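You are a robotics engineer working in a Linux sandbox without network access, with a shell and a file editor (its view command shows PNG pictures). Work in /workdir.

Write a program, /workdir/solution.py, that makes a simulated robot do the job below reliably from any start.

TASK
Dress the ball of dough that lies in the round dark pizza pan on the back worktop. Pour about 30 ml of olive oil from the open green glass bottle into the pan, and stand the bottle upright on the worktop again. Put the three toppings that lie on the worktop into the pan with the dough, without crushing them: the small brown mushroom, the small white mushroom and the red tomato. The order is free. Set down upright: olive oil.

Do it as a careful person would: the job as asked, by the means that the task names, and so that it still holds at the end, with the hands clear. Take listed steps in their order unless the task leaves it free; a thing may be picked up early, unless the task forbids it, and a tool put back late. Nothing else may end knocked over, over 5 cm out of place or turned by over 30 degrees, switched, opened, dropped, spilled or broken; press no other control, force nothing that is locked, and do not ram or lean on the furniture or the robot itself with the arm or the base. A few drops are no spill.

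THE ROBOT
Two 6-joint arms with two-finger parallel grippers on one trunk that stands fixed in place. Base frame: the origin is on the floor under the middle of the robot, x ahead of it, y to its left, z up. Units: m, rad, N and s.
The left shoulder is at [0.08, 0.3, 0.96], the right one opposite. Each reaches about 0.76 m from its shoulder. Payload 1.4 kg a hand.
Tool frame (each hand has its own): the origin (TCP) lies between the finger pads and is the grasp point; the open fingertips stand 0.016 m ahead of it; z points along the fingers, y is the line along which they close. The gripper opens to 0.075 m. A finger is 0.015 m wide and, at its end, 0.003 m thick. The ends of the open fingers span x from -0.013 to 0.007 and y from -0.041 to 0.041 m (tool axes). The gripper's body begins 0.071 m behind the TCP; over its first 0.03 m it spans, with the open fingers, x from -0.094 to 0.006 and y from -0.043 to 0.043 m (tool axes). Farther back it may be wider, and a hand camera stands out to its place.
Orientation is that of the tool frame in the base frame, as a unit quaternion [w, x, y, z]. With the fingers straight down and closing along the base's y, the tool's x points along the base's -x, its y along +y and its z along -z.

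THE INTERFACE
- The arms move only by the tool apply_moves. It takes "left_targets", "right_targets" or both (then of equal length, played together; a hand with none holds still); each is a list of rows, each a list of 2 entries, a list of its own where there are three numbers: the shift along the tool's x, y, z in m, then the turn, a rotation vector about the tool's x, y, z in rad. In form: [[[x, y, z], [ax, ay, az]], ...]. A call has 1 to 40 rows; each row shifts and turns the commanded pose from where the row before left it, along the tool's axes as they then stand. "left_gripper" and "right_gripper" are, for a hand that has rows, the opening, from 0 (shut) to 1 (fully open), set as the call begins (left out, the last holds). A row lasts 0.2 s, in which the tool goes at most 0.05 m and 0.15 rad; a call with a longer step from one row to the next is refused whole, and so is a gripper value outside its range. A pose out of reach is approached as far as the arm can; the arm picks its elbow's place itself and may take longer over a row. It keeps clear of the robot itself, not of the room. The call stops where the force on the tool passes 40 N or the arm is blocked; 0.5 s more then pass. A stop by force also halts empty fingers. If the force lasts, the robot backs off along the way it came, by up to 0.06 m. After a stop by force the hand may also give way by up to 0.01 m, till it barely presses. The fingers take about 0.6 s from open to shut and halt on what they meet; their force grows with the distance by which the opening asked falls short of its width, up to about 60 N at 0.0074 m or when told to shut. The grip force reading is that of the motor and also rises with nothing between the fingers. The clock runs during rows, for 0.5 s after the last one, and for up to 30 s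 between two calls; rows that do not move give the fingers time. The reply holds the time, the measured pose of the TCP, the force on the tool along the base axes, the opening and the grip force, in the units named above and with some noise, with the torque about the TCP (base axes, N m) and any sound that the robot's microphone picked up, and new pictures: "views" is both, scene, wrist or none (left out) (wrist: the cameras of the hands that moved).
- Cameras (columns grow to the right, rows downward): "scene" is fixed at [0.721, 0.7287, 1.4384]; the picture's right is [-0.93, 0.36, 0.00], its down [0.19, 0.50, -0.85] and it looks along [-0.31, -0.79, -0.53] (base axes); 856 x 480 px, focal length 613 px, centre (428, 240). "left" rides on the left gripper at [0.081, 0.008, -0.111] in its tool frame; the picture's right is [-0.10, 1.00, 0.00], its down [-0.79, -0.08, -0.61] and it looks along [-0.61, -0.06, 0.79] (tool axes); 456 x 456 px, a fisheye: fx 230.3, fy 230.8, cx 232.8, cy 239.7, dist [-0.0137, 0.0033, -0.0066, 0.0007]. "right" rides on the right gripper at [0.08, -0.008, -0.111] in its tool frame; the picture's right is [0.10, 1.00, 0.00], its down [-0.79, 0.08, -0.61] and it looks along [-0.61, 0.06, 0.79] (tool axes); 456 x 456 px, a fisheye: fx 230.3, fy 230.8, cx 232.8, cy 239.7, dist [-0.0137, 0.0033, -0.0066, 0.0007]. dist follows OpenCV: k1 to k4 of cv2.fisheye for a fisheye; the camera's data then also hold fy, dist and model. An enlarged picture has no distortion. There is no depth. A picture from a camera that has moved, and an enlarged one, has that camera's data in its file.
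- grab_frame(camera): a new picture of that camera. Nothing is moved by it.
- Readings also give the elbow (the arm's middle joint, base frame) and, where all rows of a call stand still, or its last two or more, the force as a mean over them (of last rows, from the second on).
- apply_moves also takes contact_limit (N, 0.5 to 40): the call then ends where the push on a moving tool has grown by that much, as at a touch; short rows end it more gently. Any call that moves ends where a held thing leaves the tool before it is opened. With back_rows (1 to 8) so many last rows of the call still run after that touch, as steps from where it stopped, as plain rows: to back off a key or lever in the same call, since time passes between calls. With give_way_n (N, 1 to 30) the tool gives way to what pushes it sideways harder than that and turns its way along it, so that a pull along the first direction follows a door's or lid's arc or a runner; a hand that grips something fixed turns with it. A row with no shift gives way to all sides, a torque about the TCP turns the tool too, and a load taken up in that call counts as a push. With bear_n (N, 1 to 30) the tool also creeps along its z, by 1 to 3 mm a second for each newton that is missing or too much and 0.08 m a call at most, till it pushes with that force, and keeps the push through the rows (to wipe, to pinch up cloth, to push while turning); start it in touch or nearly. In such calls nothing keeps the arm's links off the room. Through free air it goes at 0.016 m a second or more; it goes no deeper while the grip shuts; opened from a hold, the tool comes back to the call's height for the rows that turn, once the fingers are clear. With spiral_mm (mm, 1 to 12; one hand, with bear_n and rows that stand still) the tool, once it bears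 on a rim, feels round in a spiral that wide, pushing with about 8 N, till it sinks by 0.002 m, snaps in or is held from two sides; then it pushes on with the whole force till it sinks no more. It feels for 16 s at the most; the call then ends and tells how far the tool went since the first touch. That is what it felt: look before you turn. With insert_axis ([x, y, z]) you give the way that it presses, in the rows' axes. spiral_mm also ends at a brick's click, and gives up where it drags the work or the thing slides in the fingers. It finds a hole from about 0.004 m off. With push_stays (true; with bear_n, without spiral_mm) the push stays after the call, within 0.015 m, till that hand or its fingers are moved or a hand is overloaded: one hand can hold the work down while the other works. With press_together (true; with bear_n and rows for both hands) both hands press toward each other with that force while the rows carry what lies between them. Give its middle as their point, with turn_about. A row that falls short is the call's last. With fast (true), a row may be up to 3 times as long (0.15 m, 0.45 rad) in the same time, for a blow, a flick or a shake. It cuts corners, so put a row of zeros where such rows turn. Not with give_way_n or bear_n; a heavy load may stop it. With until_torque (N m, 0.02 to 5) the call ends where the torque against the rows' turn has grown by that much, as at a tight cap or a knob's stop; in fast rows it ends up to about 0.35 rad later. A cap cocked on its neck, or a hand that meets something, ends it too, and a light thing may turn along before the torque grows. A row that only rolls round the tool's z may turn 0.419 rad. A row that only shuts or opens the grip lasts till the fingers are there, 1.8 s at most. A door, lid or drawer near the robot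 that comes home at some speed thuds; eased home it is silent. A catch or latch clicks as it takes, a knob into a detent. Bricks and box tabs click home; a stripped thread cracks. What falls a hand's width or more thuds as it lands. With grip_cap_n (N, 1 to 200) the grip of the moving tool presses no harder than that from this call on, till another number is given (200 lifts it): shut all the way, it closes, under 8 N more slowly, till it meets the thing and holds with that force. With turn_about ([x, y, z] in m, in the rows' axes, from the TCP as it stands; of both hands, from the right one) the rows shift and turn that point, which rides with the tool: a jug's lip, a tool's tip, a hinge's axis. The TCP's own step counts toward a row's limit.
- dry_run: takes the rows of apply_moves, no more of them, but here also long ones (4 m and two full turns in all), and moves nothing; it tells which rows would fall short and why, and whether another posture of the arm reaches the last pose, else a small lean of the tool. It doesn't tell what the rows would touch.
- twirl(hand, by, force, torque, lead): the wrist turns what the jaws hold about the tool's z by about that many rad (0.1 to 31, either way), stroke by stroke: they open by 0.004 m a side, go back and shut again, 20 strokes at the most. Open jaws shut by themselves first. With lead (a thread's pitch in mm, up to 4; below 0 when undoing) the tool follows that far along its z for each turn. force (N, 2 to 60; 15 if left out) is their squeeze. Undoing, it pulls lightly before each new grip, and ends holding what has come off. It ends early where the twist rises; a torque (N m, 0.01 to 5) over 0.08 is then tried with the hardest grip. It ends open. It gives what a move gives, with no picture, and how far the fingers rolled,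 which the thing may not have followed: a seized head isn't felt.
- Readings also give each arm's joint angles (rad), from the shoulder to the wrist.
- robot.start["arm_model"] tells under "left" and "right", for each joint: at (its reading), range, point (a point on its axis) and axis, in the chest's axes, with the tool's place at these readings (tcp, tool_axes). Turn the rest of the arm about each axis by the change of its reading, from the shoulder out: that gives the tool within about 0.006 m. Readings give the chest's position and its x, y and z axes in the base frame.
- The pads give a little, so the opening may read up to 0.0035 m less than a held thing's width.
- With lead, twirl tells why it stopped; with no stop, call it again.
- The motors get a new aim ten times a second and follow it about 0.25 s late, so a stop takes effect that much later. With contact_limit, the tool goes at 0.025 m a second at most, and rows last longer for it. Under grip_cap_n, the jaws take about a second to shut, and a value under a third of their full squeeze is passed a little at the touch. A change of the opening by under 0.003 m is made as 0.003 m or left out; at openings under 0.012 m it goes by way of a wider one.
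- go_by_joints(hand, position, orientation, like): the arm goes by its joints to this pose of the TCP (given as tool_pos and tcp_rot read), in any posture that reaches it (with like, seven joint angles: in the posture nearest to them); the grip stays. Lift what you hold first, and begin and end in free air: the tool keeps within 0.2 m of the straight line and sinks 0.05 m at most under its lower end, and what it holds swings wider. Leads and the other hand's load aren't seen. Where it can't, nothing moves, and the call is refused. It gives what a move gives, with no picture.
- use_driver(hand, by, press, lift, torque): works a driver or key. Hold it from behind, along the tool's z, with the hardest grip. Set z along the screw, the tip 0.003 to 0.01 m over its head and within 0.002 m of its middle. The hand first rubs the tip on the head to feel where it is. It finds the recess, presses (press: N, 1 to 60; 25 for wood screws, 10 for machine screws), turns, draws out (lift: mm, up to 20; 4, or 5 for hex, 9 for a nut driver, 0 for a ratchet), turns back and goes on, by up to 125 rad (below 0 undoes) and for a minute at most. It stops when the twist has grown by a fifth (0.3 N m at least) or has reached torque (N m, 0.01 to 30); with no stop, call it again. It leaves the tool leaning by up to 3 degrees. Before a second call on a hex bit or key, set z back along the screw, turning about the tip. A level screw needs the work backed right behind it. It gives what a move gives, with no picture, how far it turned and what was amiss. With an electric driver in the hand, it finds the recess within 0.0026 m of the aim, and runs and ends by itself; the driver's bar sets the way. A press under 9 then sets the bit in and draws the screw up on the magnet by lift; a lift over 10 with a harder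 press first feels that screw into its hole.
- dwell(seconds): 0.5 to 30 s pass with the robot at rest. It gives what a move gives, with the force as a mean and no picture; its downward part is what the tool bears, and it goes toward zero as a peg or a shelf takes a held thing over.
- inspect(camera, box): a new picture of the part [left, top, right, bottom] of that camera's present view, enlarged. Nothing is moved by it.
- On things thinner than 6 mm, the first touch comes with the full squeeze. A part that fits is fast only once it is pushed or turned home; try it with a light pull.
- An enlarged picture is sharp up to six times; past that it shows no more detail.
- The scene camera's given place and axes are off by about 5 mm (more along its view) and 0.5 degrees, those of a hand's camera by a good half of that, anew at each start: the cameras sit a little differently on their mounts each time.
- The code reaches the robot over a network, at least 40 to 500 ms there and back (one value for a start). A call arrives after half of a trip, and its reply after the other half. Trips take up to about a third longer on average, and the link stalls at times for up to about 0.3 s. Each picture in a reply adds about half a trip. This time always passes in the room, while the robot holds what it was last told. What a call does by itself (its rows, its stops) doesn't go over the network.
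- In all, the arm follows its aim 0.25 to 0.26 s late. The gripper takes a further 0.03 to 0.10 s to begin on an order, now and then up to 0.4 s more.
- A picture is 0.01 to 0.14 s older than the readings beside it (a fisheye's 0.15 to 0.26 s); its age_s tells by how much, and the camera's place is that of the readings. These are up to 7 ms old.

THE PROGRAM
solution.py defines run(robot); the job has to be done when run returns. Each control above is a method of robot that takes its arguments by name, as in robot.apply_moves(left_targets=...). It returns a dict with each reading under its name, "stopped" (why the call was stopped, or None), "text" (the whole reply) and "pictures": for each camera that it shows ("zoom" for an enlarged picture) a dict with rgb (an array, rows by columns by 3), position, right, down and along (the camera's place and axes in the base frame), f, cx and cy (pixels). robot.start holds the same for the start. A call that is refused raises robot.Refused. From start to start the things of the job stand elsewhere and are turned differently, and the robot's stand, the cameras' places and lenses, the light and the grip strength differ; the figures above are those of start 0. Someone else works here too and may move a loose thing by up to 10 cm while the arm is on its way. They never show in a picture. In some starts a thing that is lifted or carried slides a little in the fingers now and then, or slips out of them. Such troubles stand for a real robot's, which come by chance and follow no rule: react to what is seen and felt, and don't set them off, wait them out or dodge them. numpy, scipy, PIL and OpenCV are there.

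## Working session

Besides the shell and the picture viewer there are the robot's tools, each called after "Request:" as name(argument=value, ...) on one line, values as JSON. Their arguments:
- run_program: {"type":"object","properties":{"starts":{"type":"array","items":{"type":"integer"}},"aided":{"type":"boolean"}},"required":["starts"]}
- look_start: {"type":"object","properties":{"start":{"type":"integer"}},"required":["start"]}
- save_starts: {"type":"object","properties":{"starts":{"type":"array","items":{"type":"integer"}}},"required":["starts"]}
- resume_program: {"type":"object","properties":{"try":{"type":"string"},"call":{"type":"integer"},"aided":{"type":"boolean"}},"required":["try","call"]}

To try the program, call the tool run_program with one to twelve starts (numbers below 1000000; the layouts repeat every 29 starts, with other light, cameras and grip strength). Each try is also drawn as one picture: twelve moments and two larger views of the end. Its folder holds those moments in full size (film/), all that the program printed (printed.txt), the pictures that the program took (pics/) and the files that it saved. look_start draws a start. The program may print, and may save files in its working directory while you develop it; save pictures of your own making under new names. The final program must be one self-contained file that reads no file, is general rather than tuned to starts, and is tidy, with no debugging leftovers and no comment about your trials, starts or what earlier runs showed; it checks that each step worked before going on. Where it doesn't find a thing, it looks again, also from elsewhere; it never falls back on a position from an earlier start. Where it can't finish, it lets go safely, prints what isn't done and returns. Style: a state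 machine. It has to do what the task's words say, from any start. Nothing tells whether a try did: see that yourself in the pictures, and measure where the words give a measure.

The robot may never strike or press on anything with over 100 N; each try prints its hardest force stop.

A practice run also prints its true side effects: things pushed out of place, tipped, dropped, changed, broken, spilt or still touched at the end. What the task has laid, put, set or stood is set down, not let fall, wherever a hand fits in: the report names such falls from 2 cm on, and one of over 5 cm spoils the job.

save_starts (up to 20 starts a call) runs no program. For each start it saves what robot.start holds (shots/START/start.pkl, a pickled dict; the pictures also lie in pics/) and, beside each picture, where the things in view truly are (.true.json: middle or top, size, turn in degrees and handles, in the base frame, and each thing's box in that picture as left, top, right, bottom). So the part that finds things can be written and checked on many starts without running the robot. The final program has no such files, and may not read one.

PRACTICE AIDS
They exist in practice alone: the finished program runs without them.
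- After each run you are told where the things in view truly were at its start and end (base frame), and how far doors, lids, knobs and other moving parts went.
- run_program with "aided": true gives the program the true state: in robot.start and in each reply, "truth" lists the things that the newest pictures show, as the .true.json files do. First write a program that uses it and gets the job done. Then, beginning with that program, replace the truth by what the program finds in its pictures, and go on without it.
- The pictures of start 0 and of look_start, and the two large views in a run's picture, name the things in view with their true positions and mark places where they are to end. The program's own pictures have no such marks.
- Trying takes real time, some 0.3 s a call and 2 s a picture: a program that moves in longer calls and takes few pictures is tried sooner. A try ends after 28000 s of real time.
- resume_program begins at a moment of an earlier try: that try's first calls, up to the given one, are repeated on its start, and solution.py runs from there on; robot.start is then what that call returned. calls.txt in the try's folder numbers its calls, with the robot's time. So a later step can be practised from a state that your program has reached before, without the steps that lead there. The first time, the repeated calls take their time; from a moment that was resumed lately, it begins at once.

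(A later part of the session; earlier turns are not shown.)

View /workdir/view/a.png

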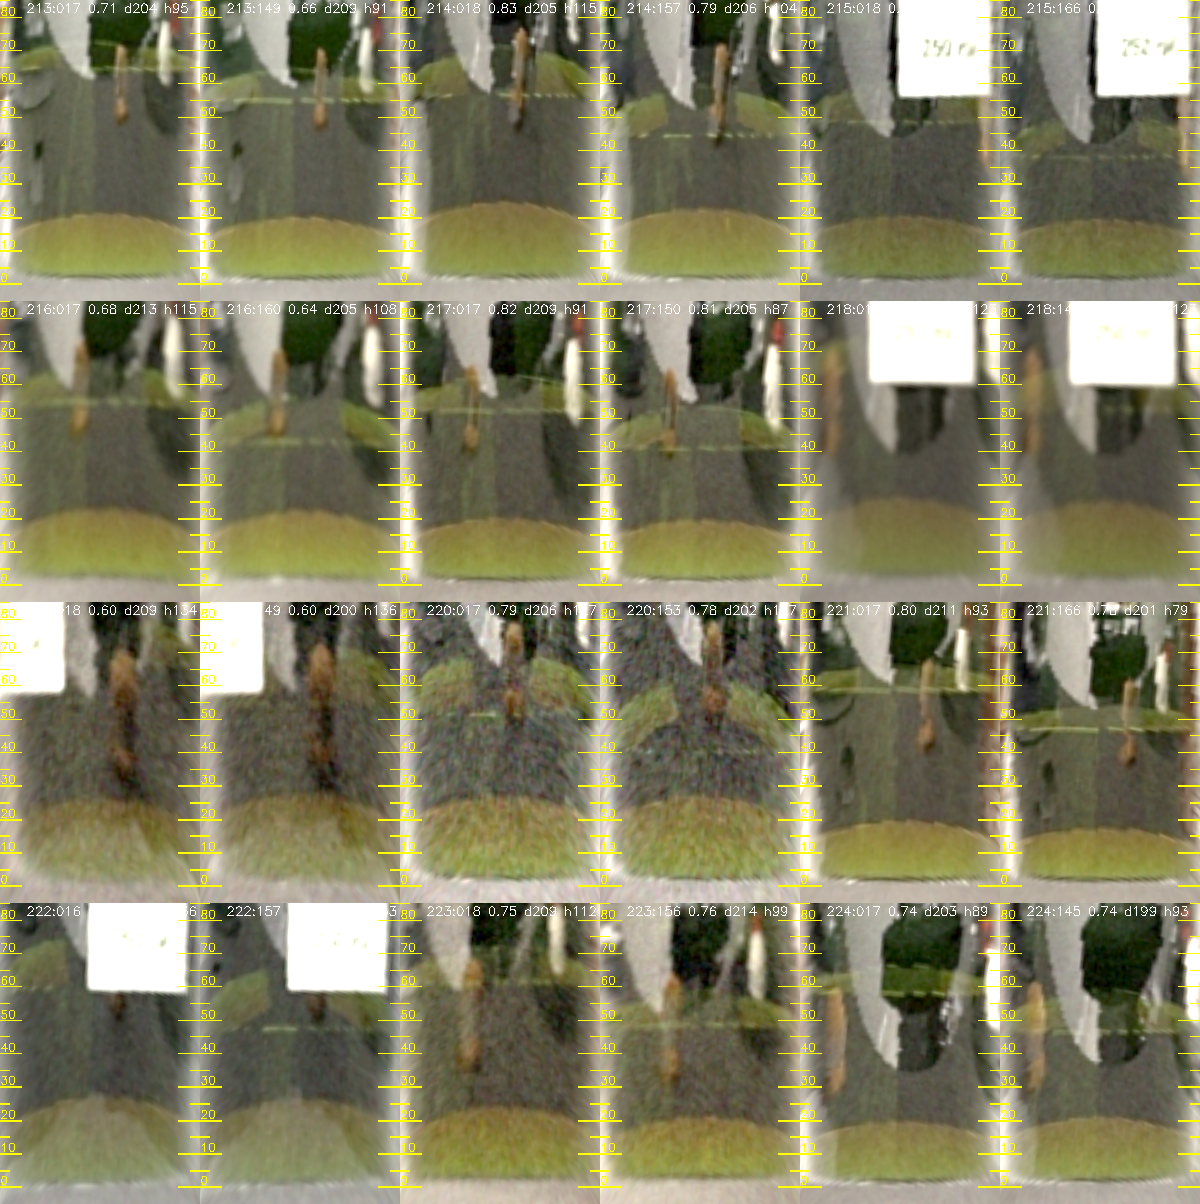

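View /workdir/view/b.png

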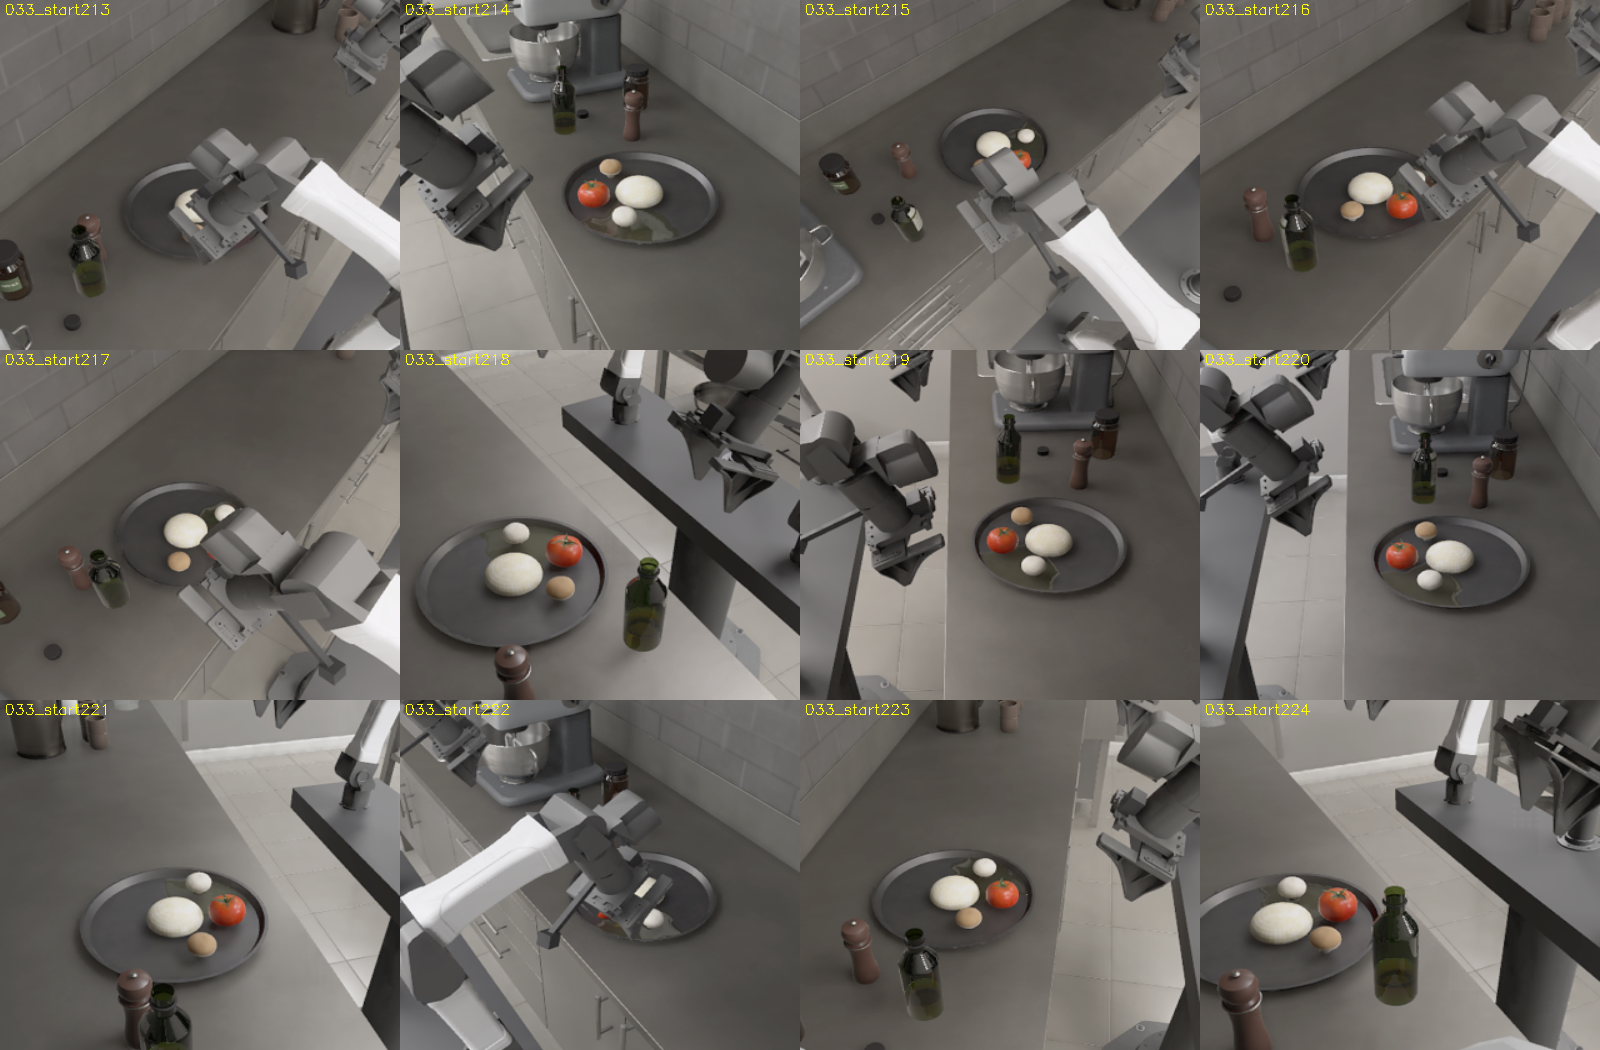

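```bash
cd /workdir; wc -l src/*.py; sed -n 1,420p solution.py
```

```text
  134 src/a_head.py
  346 src/b_vision.py
  178 src/c_arm.py
  420 src/d_map.py
  530 src/e_job.py
 1608 total
"""Dresses the dough in the pizza pan: about 30 ml of olive oil, then three toppings.

The hand cameras find the things, and the same sightings correct the arms' pose readings.
Every grasp and every way is checked for reach and clearance before the arm moves.
The oil is measured by the area of its puddle, which the free hand watches.
Class Job is the state machine.
"""
from copy import copy
from functools import cached_property
from itertools import product
from typing import Callable, NamedTuple

import cv2
import numpy as np
from scipy.optimize import least_squares

rad = np.radians
UP = np.array([0.0, 0.0, 1.0])

# ------------------------------------------------------------------ the things (m, N, ml)

WORKTOP = 0.82
WORK_AREA = np.array([[0.24, -0.62], [0.90, 0.62]])
PAN_RADIUS, PAN_RIM, PAN_FLOOR, FLOOR_RADIUS = 0.164, 0.843, 0.824, 0.147


# Colours are lightness, redness and yellowness relative to the worktop.
def is_red(light, red, yellow):
    return (red > 0.5) & (light > -0.8)


def is_brown(light, red, yellow):
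    return (red > 0.09) & (red < 0.5) & (yellow > 0.1) & (light > 0.1)


def is_cream(light, red, yellow):
    return (light > 0.4) & (abs(red) < 0.12) & (yellow < 0.4)


def is_white(light, red, yellow):
    return is_cream(light, red, yellow) & (yellow < 0.25)


def is_mushroom(*colour):
    return is_brown(*colour) | is_cream(*colour)


class Round(NamedTuple):
    """A thing that looks like a flattened ball."""
    label: str
    radius: float
    half_height: float
    middle: float  # height of its widest part over what it lies on
    top: float
    colour: Callable
    channels: tuple = (1, 0, 0)  # the mix of red, green and blue in which its outline is clearest
    contrast: tuple = (1, 0, 0)  # the mix of lightness, redness and yellowness by which it stands out
    fallen: bool = False  # it may lie any way up


ROUND = {
    "dough": Round("dough", 0.0508, 0.024, 0.017, 0.045, is_cream),
    "tomato": Round("tomato", 0.0338, 0.028, 0.026, 0.055, is_red, (1, -1, 0), (0, 1, 0)),
    "white": Round("white mushroom", 0.0260, 0.017, 0.029, 0.045, is_white),
    "brown": Round("brown mushroom", 0.0256, 0.016, 0.029, 0.045, is_brown, (2, 0, -1), (1, 1, 1)),
}
FALLEN = {
    "tomato": ROUND["tomato"]._replace(fallen=True),
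    "white": ROUND["white"]._replace(fallen=True, radius=0.0253),
    "brown": ROUND["brown"]._replace(fallen=True, radius=0.0247, colour=is_mushroom),
}
TOPPINGS = ("white", "tomato", "brown")
THINGS = (*ROUND, "bottle")
SOFT_GRIP = 5.5

# (height, radius) from the foot to the mouth
BOTTLE = np.array([(0.001, 0.0300), (0.004, 0.0305), (0.131, 0.0305), (0.164, 0.013), (0.198, 0.013)])
BOTTLE_HEIGHT, BOTTLE_MIDDLE = 0.198, 0.10
BOTTLE_WEIGHT, BOTTLE_MASS_HEIGHT = 4.5, 0.075
DRY_TILT = rad(78)  # no oil runs yet
OIL_WANTED = 30.0
OIL_PER_AREA = 2200.0  # ml in a square metre of settled puddle


def label(name):
    return ROUND[name].label if name in ROUND else name


class Trouble(Exception):
    """A step did not work."""


# ------------------------------------------------------------------ geometry

def unit(v):
    return v / np.linalg.norm(v, axis=-1, keepdims=True)


def turn(vector):
    return cv2.Rodrigues(np.asarray(vector, float))[0]


def turn_vector(rotation):
    return cv2.Rodrigues(np.ascontiguousarray(rotation))[0].ravel()


def attitude(yaw, pitch, roll=0.0):
    """Tool axes whose z points along yaw, pitch below the horizon, with the camera underneath."""
    c, s = np.cos(pitch), np.sin(pitch)
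    return turn(yaw * UP) @ np.array([[-s, 0, c], [0, 1, 0], [-c, 0, -s]]) @ turn(roll * UP)


def heading(angle):
    return np.stack([np.cos(angle), np.sin(angle), np.zeros_like(angle)], -1)


def bearing(v):
    return np.arctan2(v[1], v[0])


def at_height(xy, z):
    xy = np.asarray(xy, float)[..., :2]
    return np.concatenate([xy, np.broadcast_to(z, xy.shape[:-1])[..., None]], -1)


def in_work_area(points):
    xy = points[..., :2]
    return ((xy > WORK_AREA[0]) & (xy < WORK_AREA[1])).all(-1)


def grid(xs, ys):
    return np.stack(np.meshgrid(xs, ys, indexing="ij"), -1)


# ------------------------------------------------------------------ pictures

class Picture:
    """A picture with its camera's pose, which can be corrected afterwards."""

    def __init__(self, data):
        self.rgb = data["rgb"].astype(np.float32)
        self.read_position = self.position = np.array(data["position"], float)
        self.read_axes = self.axes = np.array([data["right"], data["down"], data["along"]], float).T
        self.focal = np.array([data["f"], data.get("fy", data["f"])])
        self.centre = np.array([data["cx"], data["cy"]])
        self.size = np.array(self.rgb.shape[1::-1])
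        self.bend = data["dist"] if data.get("model") == "fisheye" else None

    def correct(self, rotation, shift):
        self.position, self.axes = rotation @ self.read_position + shift, rotation @ self.read_axes

    def stretch(self, angle):
        return 1 + sum(k * angle ** (2 * i + 2) for i, k in enumerate(self.bend))

    def project(self, points):
        v = (points - self.position) @ self.axes
        if self.bend is None:
            return self.centre + self.focal * v[..., :2] / np.maximum(v[..., 2:], 1e-3)
        off_axis = np.linalg.norm(v[..., :2], axis=-1, keepdims=True) + 1e-12
        angle = np.arctan2(off_axis, v[..., 2:])
        return self.centre + self.focal * v[..., :2] / off_axis * angle * self.stretch(np.minimum(angle, 1.4))

    def rays(self, pixels):
        xy = (pixels - self.centre) / self.focal
        if self.bend is None:
            return unit(at_height(xy, 1.0)) @ self.axes.T
        angle = bent = np.linalg.norm(xy, axis=-1, keepdims=True) + 1e-12
        for _ in range(4):
            angle = bent / self.stretch(angle)
        return np.concatenate([xy / bent * np.sin(angle), np.cos(angle)], -1) @ self.axes.T

    def shows(self, pixels):
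        inside = ((pixels > 2) & (pixels < self.size - 3)).all(-1)
        if self.bend is not None:
            inside &= np.linalg.norm((pixels - self.centre) / self.focal, axis=-1) < 1.07
        return inside

    @staticmethod
    def sample(image, pixels):
        table = np.asarray(pixels, np.float32).reshape(-1, pixels.shape[-2], 2)
        values = cv2.remap(image, table, None, cv2.INTER_LINEAR, borderMode=cv2.BORDER_REPLICATE)
        return values.reshape(pixels.shape[:-1] + image.shape[2:])

    @cached_property
    def colours(self):
        """Lightness, redness and yellowness as logarithms, so that exposure and cast only shift them."""
        log = np.log(cv2.GaussianBlur(self.rgb, (0, 0), 0.7) + 6)
        return np.dstack([log.mean(2), log[..., 0] - log[..., 1], log[..., 1] - log[..., 2]])

    @cached_property
    def tones(self):
        """The colours relative to those of the worktop."""
        pixels = grid(np.arange(2, self.size[0], 6), np.arange(2, self.size[1], 6)).reshape(-1, 2)
        pixels = pixels[self.shows(pixels)]
        rays = self.rays(pixels)
        hits = self.position + rays * (WORKTOP - self.position[2]) / np.minimum(rays[:, 2:], -1e-6)
        on_top = in_work_area(hits) & (hits[:, 0] > 0.42)
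        pixels = pixels[on_top] if on_top.sum() > 50 else pixels
        return self.colours - np.median(self.colours[pixels[:, 1], pixels[:, 0]], axis=0)


# ------------------------------------------------------------------ finding round things

class Sighting(NamedTuple):
    """A thing's middle in the camera's axes, with the relative errors across and along the view."""
    offset: np.ndarray
    across: float
    along: float
    quality: float

    def point(self, picture):
        return picture.position + picture.axes @ self.offset


def has_colour(thing, tones):
    return thing.colour(*np.moveaxis(tones, -1, 0))


def flatness(thing, way):
    return np.sqrt(way[2] ** 2 + (thing.half_height / thing.radius) ** 2 * (1 - way[2] ** 2))


def squash(level=0.0, slanting=0.0):
    return np.array([[1 + level, slanting], [slanting, 1 - level]])


def colour_seeds(picture, thing):
    """Directions, angular radii and contrasts of the largest discs that fit into patches of a thing's colour."""
    mask = has_colour(thing, picture.tones).astype(np.uint8)
    for outline in cv2.findContours(mask, cv2.RETR_LIST, cv2.CHAIN_APPROX_SIMPLE)[0]:
        if cv2.contourArea(outline) < 1500:
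            cv2.drawContours(mask, [outline], 0, 1, cv2.FILLED)
    depth = cv2.distanceTransform(mask, cv2.DIST_L2, 5)
    rows, columns = np.nonzero((depth >= 3) & (depth == cv2.dilate(depth, np.ones((7, 7)))))
    taken, ring = [], heading(np.linspace(0, 2 * np.pi, 12, endpoint=False))[:, :2]
    for i in np.argsort(-depth[rows, columns])[:200]:
        pixel, radius = np.array([columns[i], rows[i]], float), depth[rows[i], columns[i]]
        if all(np.linalg.norm(pixel - other) > reach for other, reach in taken):
            taken.append((pixel, radius))
            way, *rim = picture.rays(pixel + radius * np.array([(0, 0), (1, 0), (0, 1), (-1, 0), (0, -1)]))
            inner, outer = (picture.sample(picture.tones, pixel + r * ring) for r in (0.6 * radius, 1.5 * radius + 2))
            contrast = np.percentile((inner - outer) @ thing.contrast, 35)
            yield way, np.linalg.norm(rim - way, axis=1).mean() / flatness(thing, way), contrast


def measure_round(picture, thing, way, angle, held=False):
    """Fits an ellipse to a round thing's outline near a guess; None where there is none of that colour."""
    signal = cv2.GaussianBlur(picture.rgb @ np.float32(thing.channels), (0, 0), 0.7)
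    spokes = heading(np.linspace(0, 2 * np.pi, 48, endpoint=False))[:, :2]
    each, near, pixel = np.arange(len(spokes)), np.arange(-2, 3), 1 / picture.focal[0]
    shape = np.diag([1.0, flatness(thing, way)])
    for least, most in ((0.6, 1.55), (0.8, 1.2)):
        level = unit(np.cross(way, UP + 1e-6))
        plane = shape @ [level, np.cross(way, level)]
        radii = np.arange(least * angle - pixel, most * angle + 2 * pixel, pixel / 2)
        pixels = picture.project(picture.position + way + radii[:, None] * (spokes @ plane)[:, None])
        profile = picture.sample(signal, pixels)
        fall = np.maximum(profile[:, :-2] - profile[:, 2:], 1e-3)
        edge = np.clip(fall.argmax(1), 2, fall.shape[1] - 3)
        weights = fall[each[:, None], edge[:, None] + near] ** 2
        reach = radii[edge + 1] + pixel / 2 * (weights @ near) / weights.sum(1)
        seen = picture.shows(pixels[each, np.minimum(edge + 5, len(radii) - 1)])
        if seen.mean() < 0.55:
            return None
        points, tolerance = (reach[:, None] * spokes)[seen] / angle, 0.03 + 0.25 * pixel / angle
        fit = least_squares(lambda x: (np.linalg.norm((points - x[:2]) @ squash(*x[3:]), axis=1) - x[2]) / tolerance,
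                            [0, 0, np.median(reach[seen]) / angle] + [0, 0] * thing.fallen, loss="cauchy")
        shape = np.linalg.pinv(squash(*fit.x[3:])) @ shape
        longest, shortest = np.linalg.svd(shape)[1]
        way, angle, shape = unit(way + angle * fit.x[:2] @ plane), angle * fit.x[2] * longest, shape / longest
        if not 3 * pixel < angle < 0.6 or thing.fallen and shortest < 0.52 * longest:
            return None
    ring = spokes @ shape @ [level, np.cross(way, level)]
    inner, outer = (picture.sample(picture.tones, picture.project(picture.position + way + radius * ring))
                    for radius in (0.7 * angle, 1.15 * angle + 2 * pixel))
    stands_out = (inner - outer) @ thing.contrast > 0.25
    fitting = ((abs(fit.fun) < 2) & stands_out[seen]).sum() / len(spokes)
    if fitting < 0.45 or not held and (fitting < 0.55 or has_colour(thing, inner).mean() < 0.45):
        return None
    doubt = 1 + 8 * (1 - fitting) + thing.fallen
    return Sighting(way @ picture.axes * thing.radius / np.sin(np.arctan(angle)),
                    doubt * (0.3 * pixel + 0.015 * angle), doubt * (0.02 + 0.4 * pixel / angle), fitting)


def find_round(picture, thing, expected=None):
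    """All sightings of a round thing that could lie on the worktop."""
    seeds = []
    for way, angle, contrast in colour_seeds(picture, thing):
        distance = thing.radius / np.sin(angle)
        height = picture.position[2] + way[2] * distance - WORKTOP - thing.middle
        if abs(height) < 0.02 + 0.4 * distance and distance < 1.6:
            seeds.append((abs(height) / distance - contrast, way, angle))
    seeds = [seed[1:] for seed in sorted(seeds, key=lambda seed: seed[0])[:5]]
    if expected is not None and picture.shows(picture.project(expected)):
        offset = expected - picture.position
        seeds.append((unit(offset), thing.radius / np.linalg.norm(offset)))
    return [s for s in (measure_round(picture, thing, *seed) for seed in seeds) if s is not None]


# ------------------------------------------------------------------ finding the bottle and the pan

def edge_scores(picture, pixels, normals, reach):
    """How much like an outline it looks at each half pixel along the normals: a step with calm outside."""
    steps = np.arange(-reach - 1, reach + 4.1, 0.5)
    line = pixels[:, None] + steps[:, None] * normals[:, None]
    sideways = normals[:, None, ::-1] * [1, -1]
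    profile = np.mean([picture.sample(picture.colours, line + k * sideways) for k in range(-2, 3)], axis=0)
    step = ((profile[:, 4:] - profile[:, :-4]) ** 2).sum(2)
    step /= step + 0.1 ** 2
    return (step[:, :-6] - 0.3 * (step[:, 5:-1] + step[:, 6:])).astype(np.float32)


def fit_outline(picture, outline, guess, spread):
    """The parameters near guess for which outline(parameters) lies best on edges, and how well."""
    guess, spread = np.array(guess, float), np.array(spread, float)
    best, chance = guess, np.random.default_rng(0)
    for width in (1.0, 0.35, 0.12):
        points, outward = outline(best)
        pixels = picture.project(points)
        seen = picture.shows(pixels)
        if seen.mean() < 0.5:
            return guess, 0.0
        normals = unit(picture.project(points + 1e-4 * outward) - pixels)
        slopes = np.stack([100 * ((picture.project(outline(best + nudge / 100)[0]) - pixels) * normals).sum(1)
                           for nudge in np.diag(spread)], 1)[seen]
        reach = min(int(3 * width * np.linalg.norm(slopes, axis=1).max()) + 3, 120)
        scores = edge_scores(picture, pixels[seen], normals[seen], reach)
        mean, covariance = np.zeros(len(guess)), width ** 2 * np.eye(len(guess))
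        for _ in range(7):
            blur = np.sqrt(((slopes @ covariance) * slopes).sum(1).mean())
            smooth = cv2.GaussianBlur(scores, (2 * int(blur) + 3, 1), max(0.3, 0.35 * blur))
            tries = chance.multivariate_normal(mean, covariance, 2500)
            places = np.clip(np.rint(2 * (tries @ slopes.T + reach)).astype(int), 0, scores.shape[1] - 1)
            quality = smooth[np.arange(len(scores)), places].mean(1)
            elite = np.argsort(quality - 0.004 * ((tries + (best - guess) / spread) ** 2).sum(1))[-40:]
            mean, covariance = tries[elite].mean(0), 1.3 * np.cov(tries[elite].T) + 1e-6 * np.eye(len(guess))
        best = best + mean * spread
    return best, quality[elite].mean()


def bottle_outline(eye, foot, axis, up_to=BOTTLE_HEIGHT):
    """Points on the bottle's outline as seen from eye, and the outward directions there."""
    height = (eye - foot) @ axis
    toward = eye - foot - height * axis
    distance = np.linalg.norm(toward)
    plane = np.array([toward, np.cross(axis, toward)]) / distance
    z = np.tile(np.linspace(0.004, up_to - 0.003, 36), 2)
    radius = np.interp(z, *BOTTLE.T)
    slope = (np.interp(z + 0.001, *BOTTLE.T) - np.interp(z - 0.001, *BOTTLE.T)) / 0.002
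    around = np.arccos(np.clip((radius + slope * (height - z)) / distance, -0.9, 0.9)) * np.repeat([1, -1], 36)
    radial = heading(around)[:, :2] @ plane
    points = [foot + z[:, None] * axis + radius[:, None] * radial]
    outward = [radial - slope[:, None] * axis]
    for (z, radius), side, count in ((BOTTLE[0], -1, 19), (BOTTLE[-1], 1, 7)):
        if z <= up_to:
            radial = heading(np.linspace(-1.1, 1.1, count) + np.pi * (side * (height - z) > 0))[:, :2] @ plane
            points.append(foot + z * axis + radius * radial)
            across = np.cross(np.cross(axis, radial), points[-1] - eye)
            outward.append(across * side * np.sign(across @ axis)[:, None])
    return np.vstack(points), unit(np.vstack(outward))


def measure_bottle(picture, foot, axis, shift, lean, up_to=BOTTLE_HEIGHT):
    """The bottle's foot and axis near a guess, and how well its outline fits."""
    sideways = unit(np.cross(axis, picture.position - foot))
    plane = np.array([sideways, np.cross(sideways, axis)])

    def pose(x):
        leaning = unit(axis + x[3:] @ plane)
        return x[:3] - BOTTLE_MIDDLE * leaning, leaning

    x, quality = fit_outline(picture, lambda x: bottle_outline(picture.position, *pose(x), up_to),
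                             np.r_[foot + BOTTLE_MIDDLE * axis, 0, 0], [shift] * 3 + [lean] * 2)
    return (*pose(x), quality)


def column_means(picture, image, places, heights, aside=0.0):
    """The mean of an image over upright lines at the places; NaN where they are mostly out of view."""
    sideways = unit(np.cross(at_height(places, WORKTOP) - picture.position, UP))
    points = (at_height(places, WORKTOP) + aside * sideways)[..., None, :] + heights[:, None] * UP
    pixels = picture.project(points)
    seen = picture.shows(pixels)
    mean = (picture.sample(image, pixels) * seen).sum(-1) / np.maximum(seen.sum(-1), 1)
    return np.where(seen.mean(-1) > 0.6, mean, np.nan)


def peaks(places, scores, least, apart):
    """The best places with a score over least, at least that far apart."""
    places, scores, found = places.reshape(-1, 2), np.nan_to_num(scores.ravel(), nan=-np.inf), []
    while scores.max() > least and len(found) < 6:
        found.append(places[scores.argmax()])
        scores = np.where(np.linalg.norm(places - found[-1], axis=1) < apart, -np.inf, scores)
    return found


def places_near(low, high, step=0.008):
    return grid(*(np.arange(a, b, step) for a, b in zip(low, high)))


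def bottle_likeness(picture, places):
    """High where an upright thing with a yellow-green foot and a dark top stands at a place."""
    light, red, yellow = np.moveaxis(cv2.GaussianBlur(picture.tones, (0, 0), 1.0), -1, 0)
    green = np.clip(yellow - 2.5 * np.maximum(red, 0) - 2 * np.maximum(light - 0.1, 0), 0, 0.3) / 0.3
    foot, body, neck = np.linspace(0, 0.012, 3), np.linspace(0.02, 0.13, 8), np.linspace(0.145, 0.19, 4)

    def contrast(image, heights, inner, outer):
        mean = [column_means(picture, image, places, heights, aside) for aside in (-outer, -inner, inner, outer)]
        return (mean[1] + mean[2] - mean[0] - mean[3]) / 2

    dark = np.clip(-light, -0.4, 0.6)
    return (contrast(green, foot, 0.018, 0.045) + 0.5 * contrast(green, body, 0.018, 0.045)
            + 0.7 * contrast(dark, neck, 0.006, 0.035))


def find_bottle(picture, low, high):
    """The sighting of the upright bottle between two corners, or None."""
    places, best = places_near(low, high), None
    for place in peaks(places, bottle_likeness(picture, places), 0.25, 0.04)[:3]:
        foot, axis, quality = measure_bottle(picture, at_height(place, WORKTOP), UP, 0.008, 0.015)
        if quality > (best[0] if best else 0.52):
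```

```bash
cd /workdir; sed -n 420,860p solution.py
```

```text
        if quality > (best[0] if best else 0.52):
            best = quality, foot + BOTTLE_MIDDLE * axis
    return best and Sighting((best[1] - picture.position) @ picture.axes, 0.006, 0.025, best[0] + 0.1)


def find_brown_posts(pictures):
    """Places of upright reddish-brown things, such as a pepper mill, that the pictures agree on."""
    places, shares = places_near(*WORK_AREA), []
    for picture in pictures:
        red = cv2.GaussianBlur(picture.tones[..., 1], (0, 0), 1.2)
        brown = ((red > 0.08) & (red < 0.7) & (picture.tones[..., 0] < 0.4)).astype(np.float32)
        shares.append(column_means(picture, brown, places, np.linspace(0.005, 0.11, 8)))
    return peaks(places, np.nansum(shares, axis=0) / np.maximum(np.isfinite(shares).sum(0), 2), 0.6, 0.06)


def measure_pan(picture, guess):
    """How well a pan's rim fits near a guess, and its middle."""
    outward = heading(np.linspace(0, 2 * np.pi, 90, endpoint=False))
    middle, quality = fit_outline(picture, lambda x: (x + PAN_RADIUS * outward, outward),
                                  at_height(guess, PAN_RIM), [0.03, 0.03, 0.002])
    return quality, middle[:2]


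# ------------------------------------------------------------------ measuring the oil

class Puddle:
    """Measures the oil on the pan's floor by comparing enlarged pictures with one of the dry pan."""
    CELL = 0.0015

    def __init__(self, pan, spot, dry):
        steps = np.arange(-0.16, 0.16, self.CELL)
        self.points = at_height(pan + grid(steps, steps), PAN_FLOOR)
        self.floor = np.linalg.norm(self.points[..., :2] - pan, axis=-1) < FLOOR_RADIUS + 0.006
        self.near_spot = np.linalg.norm(self.points[..., :2] - spot, axis=-1) < 0.04
        self.dry = self.from_above(dry)

    def from_above(self, picture):
        pixels = picture.project(self.points)
        self.floor &= picture.shows(pixels)
        return cv2.GaussianBlur(picture.sample(picture.colours, pixels), (0, 0), 1.3)

    def wet(self, picture, middles, radii):
        """The cells that the puddle covers, as far as the balls round the pouring arm do not hide them."""
        offsets = middles - picture.position
        widths = np.sqrt(1 - radii ** 2 / (offsets ** 2).sum(1))
        change = self.from_above(picture) - self.dry
        floor = self.floor & (unit(self.points - picture.position) @ unit(offsets).T < widths).all(-1)
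        change -= np.median(change[self.floor], axis=0)
        noise = 1.5 * np.median(abs(change[self.floor]), axis=0)
        wet = (change[..., 2] > max(0.085, 3 * noise[2])) | (change[..., 0] > max(0.14, 4 * noise[0]))
        disc = cv2.getStructuringElement(cv2.MORPH_ELLIPSE, (7, 7))
        wet = cv2.morphologyEx((wet & floor).astype(np.uint8), cv2.MORPH_CLOSE, disc)
        wet = cv2.morphologyEx(wet, cv2.MORPH_OPEN, disc)
        cv2.drawContours(wet, cv2.findContours(wet, cv2.RETR_EXTERNAL, cv2.CHAIN_APPROX_SIMPLE)[0], -1, 1, cv2.FILLED)
        patches = cv2.connectedComponents(wet)[1]
        return np.isin(patches, patches[self.near_spot & (wet > 0)])

    def volume(self, picture, balls):
        return self.wet(picture, *balls).sum() * self.CELL ** 2 * OIL_PER_AREA


# ------------------------------------------------------------------ the arms

JOINTS = [0, 1, 3, 4, 5, 6]  # the moving ones among the seven readings
STIFFNESS = np.array([80.0, 80.0, 80.0, 10.0, 10.0, 10.0])  # N m / rad
STRETCHED = rad(14)  # the elbow's angle when the arm is straight
SLACK = rad(3)
CAMERA = np.array([0.081, 0.0, -0.111])
OPENING = 0.075


def mirrored(*balls):
    return [(x, side * y, z, radius) for x, y, z, radius in balls for side in (1, -1)]


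# balls (x, y, z, radius) in the tool frame that cover the open fingers and the rest of the hand
FINGERS = np.array(mirrored((-0.003, 0.038, 0.009, 0.007), (-0.007, 0.040, -0.011, 0.011),
                            (-0.010, 0.044, -0.032, 0.015), (-0.034, 0.042, -0.033, 0.012),
                            (-0.012, 0.051, -0.056, 0.018), (-0.045, 0.051, -0.056, 0.018),
                            (-0.078, 0.052, -0.060, 0.018)))
HAND = np.array(mirrored((-0.018, 0.022, -0.092, 0.027), (-0.070, 0.022, -0.092, 0.027), (0.088, 0.008, -0.120, 0.017))
                + [(0.015, 0, -0.125, 0.012), (0.05, 0, -0.123, 0.012), (-0.044, 0, -0.135, 0.033),
                   (-0.044, 0, -0.185, 0.035), (-0.044, 0, -0.24, 0.042), (-0.11, 0, -0.165, 0.042)])


def gripping(width, *held):
    """Balls for the fingers when they are that far apart, and for what they hold."""
    fingers = FINGERS.copy()
    fingers[:, 1] -= np.sign(fingers[:, 1]) * (OPENING - min(width, OPENING)) / 2
    return np.vstack([fingers, *held])


class Arm:
    """One arm. Joint angles are true ones: the readings plus an offset that the pictures tell."""

    def __init__(self, name, start):
        model, chest = start["arm_model"][name], np.array(start["chest position"])
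        self.name = name
        self.rest = np.array(model["at"])[JOINTS]
        self.limits = np.array(model["range"])[JOINTS].T + [[rad(5)], [-rad(5)]]
        self.limits[0, 1], self.limits[0, 2], self.limits[1, 2] = rad(-55), STRETCHED + rad(8), rad(164)
        self.points = np.array(model["point"])[JOINTS] + chest
        self.axes = unit(np.array(model["axis"])[JOINTS])
        self.cross = np.cross(np.eye(3), self.axes[:, None])
        self.tcp = np.array(model["tcp"]) + chest
        u, _, v = np.linalg.svd(np.array(model["tool_axes"]).T)
        self.tool = u @ v
        self.shoulder = self.points[0]
        self.side = np.sign(self.shoulder[1])
        self.offset = np.zeros(6)
        self.load, self.mass_at = 0.0, np.zeros(3)
        self.holds, self.grip = None, FINGERS
        self.read(start)
        self.restart()
        self.home_reading = self.solve([0.30, 0.28 * self.side, 1.13], attitude(-rad(10) * self.side, rad(58)))

    def read(self, reply):
        self.reading = np.array(reply[self.name + "_joint angles"])[JOINTS]
        self.width = reply[self.name + "_width"]
        self.upthrust = reply.get(self.name + "_mean force", reply[self.name + "_wrist_force"])[2]

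    def restart(self):
        """Takes the measured pose as the commanded one."""
        self.aim, self.trim, self.commanded = self.reading, np.zeros(6), self.reading

    @property
    def q(self):
        return self.aim + self.offset

    @property
    def home(self):
        """A posture high over the worktop's edge, from which the camera sees it all."""
        return self.home_reading + self.offset

    def chain(self, q):
        """The tool's position and axes and the joints' points and axes, for one or many postures."""
        angle = (q - self.rest)[..., None, None]
        turns = np.eye(3) + np.sin(angle) * self.cross + (1 - np.cos(angle)) * (self.cross @ self.cross)
        rotation, shift = np.broadcast_to(np.eye(3), turns.shape[:-3] + (3, 3)), 0.0
        points, axes = np.empty(q.shape + (3,)), np.empty(q.shape + (3,))
        for i in range(6):
            points[..., i, :], axes[..., i, :] = rotation @ self.points[i] + shift, rotation @ self.axes[i]
            rotation = rotation @ turns[..., i, :, :]
            shift = points[..., i, :] - rotation @ self.points[i]
        return rotation @ self.tcp + shift, rotation @ self.tool, points, axes

    def pose(self, q=None):
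        """The tool's pose in a posture; without one, where it has got to."""
        return self.chain(self.reading + self.offset if q is None else q)[:2]

    def correction(self, offset):
        """The rotation and shift from what is read to what is true."""
        (p0, r0), (p1, r1) = self.pose(self.reading), self.pose(self.reading + offset)
        return r1 @ r0.T, p1 - r1 @ r0.T @ p0

    def solve(self, position, rotation, seed=None, slack=0.0):
        """The posture for a tool pose, or None. Plans leave the slack in the joints' ranges for corrections."""
        q = self.rest.copy() if seed is None else seed.copy()
        low, high = self.limits + self.offset + [[-slack], [slack]]
        for _ in range(25):
            p, r, points, axes = self.chain(q)
            error = np.r_[position - p, 0.2 * turn_vector(rotation @ r.T)]
            if error @ error < 2e-4 ** 2:
                return q
            jacobian = np.hstack([np.cross(axes, p - points), 0.2 * axes]).T
            step = np.linalg.solve(jacobian.T @ jacobian + 1e-4 * np.eye(6), jacobian.T @ error)
            before, q = q, np.clip(q + step * min(1, 0.5 / abs(step).max()), low, high)
            if abs(q - before).max() < 2e-4:
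                break
        return None

    def follow(self, poses, seed=None, slack=0.0):
        """The postures for a sequence of tool poses, or None."""
        path = []
        for position, rotation in poses:
            seed = self.solve(position, rotation, seed, slack)
            if seed is None:
                return None
            path.append(seed)
        return path

    def rise(self, q, height):
        """Postures straight up from q; the fingers lift toward the horizon where the reach demands it."""
        (position, rotation), path = self.pose(q), []
        for z in np.linspace(0, height, int(height / 0.035) + 2)[1:]:
            for tilt in [0.0] if self.holds == "bottle" else rad([0, 5, 10, 16, 24]):
                higher = self.solve(position + z * UP, rotation @ turn([0, -tilt, 0]), q)
                if higher is not None:
                    break
            else:
                break
            q, rotation = higher, rotation @ turn([0, -tilt, 0])
            path.append(q)
        return path

    def balls(self, q, grip):
        """Middles and radii of balls that cover the grip, the hand and the forearm, in this order."""
        position, rotation, points, _ = self.chain(q)
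        own = np.vstack([grip, HAND])
        share = np.linspace(0.2, 1, 5)[:, None]
        forearm = (1 - share) * points[..., 3:4, :] + share * points[..., 2:3, :]
        hand = position[..., None, :] + own[:, :3] @ np.swapaxes(rotation, -1, -2)
        return np.concatenate([hand, forearm], -2), np.r_[own[:, 3], [0.037] * len(share)]

    def sag(self, q):
        """How far the joints give for each newton that the hand carries."""
        position, rotation, points, axes = self.chain(q)
        return np.cross(axes, (position + rotation @ self.mass_at)[..., None, :] - points)[..., 2] / STIFFNESS

    def rows(self, path, speed, load, trim):
        """Rows that lead smoothly along the postures while load and trim change to the given ones."""
        aims = dense([self.aim] + [q - self.offset for q in path], least=8)
        share = np.linspace(0, 1, len(aims))[:, None]
        commands = aims + self.trim + share * (trim - self.trim)
        commands += self.sag(aims) * (self.load + share * (load - self.load))
        commands[0] = self.commanded
        positions, rotations = self.pose(commands)
        turns = [np.linalg.norm(turn_vector(a.T @ b)) for a, b in zip(rotations, rotations[1:])]
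        bend = np.clip(commands[1:, 2] - STRETCHED, 0.2, 1.0)
        lengths = np.max([np.linalg.norm(np.diff(positions, axis=0), axis=1) / 0.042, np.array(turns) / 0.12,
                          abs(np.diff(commands[:, 2])) / (0.16 * bend)], axis=0)
        along = np.r_[0, np.cumsum(lengths + 1e-9)]
        time = np.linspace(0, 1, int(1.5 * along[-1] / speed) + 2)[1:]
        commands = np.array([np.interp(time ** 2 * (3 - 2 * time) * along[-1], along, c) for c in commands.T]).T
        rows, (p0, r0) = [], self.pose(self.commanded)
        for p1, r1 in zip(*self.pose(commands)):
            rows.append([((p1 - p0) @ r0).tolist(), turn_vector(r0.T @ r1).tolist()])
            p0, r0 = p1, r1
        self.aim, self.load, self.trim, self.commanded = aims[-1], load, trim, commands[-1]
        return rows


def dense(path, least=1):
    """The postures of a path in joint space, with small steps between them."""
    legs = [np.linspace(a, b, max(int(abs(b - a).max() / 0.04) + 1, least // (len(path) - 1)) + 1)[1:]
            for a, b in zip(path, path[1:])]
    return np.vstack([path[0], *legs])


# ------------------------------------------------------------------ the map

OFFSET_SPREAD = rad([1.5, 2.0, 2.0, 4.0, 3.0, 4.0])
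OFFSET_DRIFT = rad([0.3, 0.4, 0.4, 0.8, 0.6, 0.8])  # over a long move


def bottle_cylinders(x, y):
    return [(x, y, 0.031, WORKTOP + 0.15), (x, y, 0.017, WORKTOP + BOTTLE_HEIGHT)]


class Map:
    """Where the things are. One Kalman filter holds their places and the arms' joint offsets."""

    def __init__(self, arms):
        self.arms = arms
        self.slot = {arm.name: slice(6 * i, 6 * i + 6) for i, arm in enumerate(arms)}
        self.slot.update({name: slice(12 + 3 * i, 15 + 3 * i) for i, name in enumerate(THINGS)})
        self.state = np.zeros(12 + 3 * len(THINGS))  # for each thing x, y and how much higher than usual it lies
        self.covariance = np.diag(np.r_[OFFSET_SPREAD, OFFSET_SPREAD, [1, 1, 0] * len(THINGS)] ** 2)
        self.last_look = {arm.name: arm.reading for arm in arms}
        self.known, self.lost, self.fallen = set(), set(), set()
        self.clutter = []  # cylinders round what is no part of the job
        self.pan_from_dough = None

    def other(self, arm):
        return self.arms[arm is self.arms[0]]

    def place(self, name):
        return self.state[self.slot[name]][:2].copy()

    def looks(self, name):
        return FALLEN[name] if name in self.fallen else ROUND[name]

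    def lose(self, *names):
        """Notes that things may now lie anywhere and any way up."""
        self.lost.update(names)
        self.fallen.update(FALLEN.keys() & names)
        for name in self.known.intersection(names):
            self.put(name, self.place(name), 0.03)

    @property
    def pan(self):
        return None if self.pan_from_dough is None else self.place("dough") + self.pan_from_dough

    @property
    def lying(self):
        return self.known - {arm.holds for arm in self.arms}

    def in_pan(self, place):
        return self.pan is not None and np.linalg.norm(place - self.pan) < FLOOR_RADIUS

    def middle(self, name, state=None):
        point = (self.state if state is None else state)[self.slot[name]]
        ground = PAN_FLOOR if name == "dough" or self.in_pan(point[:2]) else WORKTOP
        return point + (ground + (BOTTLE_MIDDLE if name == "bottle" else ROUND[name].middle)) * UP

    def put(self, name, place, spread):
        """Notes that a thing is now about there."""
        self.state, self.covariance = self.moved(name, place, spread)
        self.known.add(name)

    def moved(self, name, place, spread):
        state, covariance, slot = self.state.copy(), self.covariance.copy(), self.slot[name]
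        covariance[slot], covariance[:, slot] = 0, 0
        state[slot] = at_height(place, 0.0)
        covariance[slot, slot] = np.diag([spread, spread, 0.007 * (name in self.fallen)]) ** 2
        return state, covariance

    def weigh(self, arm, picture, name, sighting, anew):
        """How surprising a sighting is, and the filter's state after it."""
        prior, covariance = self.moved(name, sighting.point(picture), 0.3) if anew else (self.state, self.covariance)
        state, slopes = prior, np.zeros((3, len(prior)))
        slopes[:, self.slot[name]] = np.eye(3)
        for _ in range(3):
            middle = self.middle(name, state)
            if arm:
                offset = state[self.slot[arm.name]]
                picture.correct(*arm.correction(offset))
                points, axes = arm.chain(arm.reading + offset)[2:]
                slopes[:, self.slot[arm.name]] = np.cross(middle - points, axes).T
            view = sighting.point(picture) - picture.position
            along = np.outer(view, view)
            across = sighting.across if arm else sighting.across + 0.012
            noise = sighting.along ** 2 * along + across ** 2 * (view @ view * np.eye(3) - along)
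            miss = sighting.point(picture) - middle + slopes @ (state - prior)
            weight = np.linalg.inv(slopes @ covariance @ slopes.T + noise + 0.0015 ** 2 * np.eye(3))
            gain = covariance @ slopes.T @ weight
            state = prior + gain @ miss
        return miss @ weight @ miss, state, covariance - gain @ slopes @ covariance

    def take(self, arm, picture, name, sightings, anew):
        """Takes the sighting that best fits the thing in its known place, or anew in another one."""
        options = []
        for sighting in sightings if anew or name in self.known else []:
            surprise, state, covariance = self.weigh(arm, picture, name, sighting, anew)
            middle = self.middle(name, state)
            if surprise < 12 and not self.hidden(name, picture.position, middle):
                if not anew or self.could_be(name, sighting, picture.position, middle):
                    options.append((30 * sighting.quality - surprise, state, covariance))
        if options:
            _, self.state, self.covariance = best_of(options)
            self.known.add(name)
            for each in self.arms:
                each.offset = self.state[self.slot[each.name]]
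        if arm:
            picture.correct(*arm.correction(arm.offset))
        return bool(options)

    def doubt(self, arm, picture, name, sightings):
        """Orders sightings: the clear ones of things that have stayed in place are to be taken first."""
        return min(20 * sighting.along + self.weigh(arm, picture, name, sighting, name not in self.known)[0]
                   for sighting in sightings)

    def could_be(self, name, sighting, eye, middle):
        """Whether a sighting in a new place may be believed: it is clear, of the right size and not far off."""
        if name in self.known - self.lost:
            if sighting.along > 0.1 or np.linalg.norm(middle - self.middle(name)) > 0.14:
                return False
        size = np.linalg.norm(middle - eye) / np.linalg.norm(sighting.offset)
        return sighting.quality > 0.68 and 0.75 < size < 1.3 and in_work_area(middle)

    def hidden(self, name, eye, middle):
        """Whether another thing is in the way of a sighting, and may have been taken for this one."""
        line = np.linspace(eye, middle, 200)
        return any(np.linalg.norm(line - self.middle(other), axis=1).min() < max(ROUND[other].radius, 0.03)
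                   for other in (self.lying & set(ROUND)) - self.lost - {name})

    def absorb(self, pictures):
        """Updates the map from pictures by arm (None: the scene camera) and returns the round things seen."""
        drift, found, seen = np.r_[np.zeros(12), [0.0007, 0.0007, 0] * len(THINGS)], [], set()
        for arm, picture in pictures.items():
            if arm:
                travel = np.linalg.norm(arm.reading - self.last_look[arm.name])
                drift[self.slot[arm.name]] = OFFSET_DRIFT * np.clip(travel, 0.15, 1)
                self.last_look[arm.name] = arm.reading
            for name in ROUND:
                if all(each.holds != name for each in self.arms):
                    sightings = find_round(picture, self.looks(name), self.middle(name) if name in self.known else None)
                    if sightings:
                        found.append((arm, picture, name, sightings))
        self.covariance = self.covariance + np.diag(drift ** 2)
        found.sort(key=lambda each: self.doubt(*each))
        for by_hand, elsewhere in product((True, False), (False, True)):
            waiting, found = found, []
            for arm, picture, name, sightings in waiting:
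                if bool(arm) == by_hand and self.take(arm, picture, name, sightings, elsewhere and name not in seen):
                    seen.add(name)
                else:
                    found.append((arm, picture, name, sightings))
        return seen

    def absorb_bottle(self, arm, picture):
        """Updates the bottle's place, if the picture shows it upright."""
        if arm:
            picture.correct(*arm.correction(arm.offset))
        near = "bottle" in self.known - self.lost
        low, high = (self.place("bottle") - 0.13, self.place("bottle") + 0.13) if near else WORK_AREA
        sighting = find_bottle(picture, low, high)
        return bool(sighting) and any(self.take(arm, picture, "bottle", [sighting], anew) for anew in (False, True))

    def absorb_pan(self, pictures):
        """Finds the pan's rim round the dough, which counts as lying in the middle unless it clearly does not."""
        quality, middle = best_of([measure_pan(picture, self.place("dough")) for picture in pictures])
        if quality > 0.35:
            aside = middle - self.place("dough")
            self.pan_from_dough = aside if np.linalg.norm(aside) > 0.02 and quality > 0.45 else np.zeros(2)
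        return quality > 0.35

    def shows_pan(self, picture):
        """Whether the picture shows the pan's rim where it is thought to be."""
        quality, middle = measure_pan(picture, self.pan)
        return quality > 0.35 and np.linalg.norm(middle - self.pan) < 0.025

    def obstacles(self, without):
        """Upright cylinders (x, y, radius, top) round the shoulders and all that stands on the worktop."""
        cylinders = [(*arm.points[1, :2], 0.05, arm.points[1, 2] + 0.04) for arm in self.arms] + self.clutter
        for name in self.lying - {without}:
            x, y, z = self.middle(name)
            if name == "bottle":
                cylinders += bottle_cylinders(x, y)
            else:
                thing = ROUND[name]
                top = z - thing.middle + thing.top
                cylinders += [(x, y, thing.radius, (z + top) / 2), (x, y, 0.8 * thing.radius, top)]
        return np.array(cylinders).reshape(-1, 4)

    def clearance(self, arm, postures, grip=None, without=None):
        """The least gap between the arm and anything else, in each posture."""
        grip = arm.grip if grip is None else grip
        middles, radii = arm.balls(np.asarray(postures), grip)
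        cylinders = self.obstacles(without)
        beside = np.linalg.norm(middles[..., None, :2] - cylinders[:, :2], axis=-1) - cylinders[:, 2]
        above = middles[..., 2:] - cylinders[:, 3]
        if self.pan is not None:
            from_wall = abs(np.linalg.norm(middles[..., None, :2] - self.pan, axis=-1) - PAN_RADIUS + 0.005) - 0.006
            beside, above = np.dstack([beside, from_wall]), np.dstack([above, middles[..., 2:] - PAN_RIM])
        gaps = np.hypot(np.maximum(beside, 0), np.maximum(above, 0)) + np.minimum(np.maximum(beside, above), 0)
        # the fingers and what they hold are meant to come close to the worktop
        ground = middles[..., 2:] - WORKTOP + 0.025 * (np.arange(len(radii)) < len(grip))[:, None]
        other = self.other(arm)
        other_middles, other_radii = other.balls(other.q, other.grip)
        apart = np.linalg.norm(middles[..., None, :] - other_middles, axis=-1) - other_radii - 0.01
```

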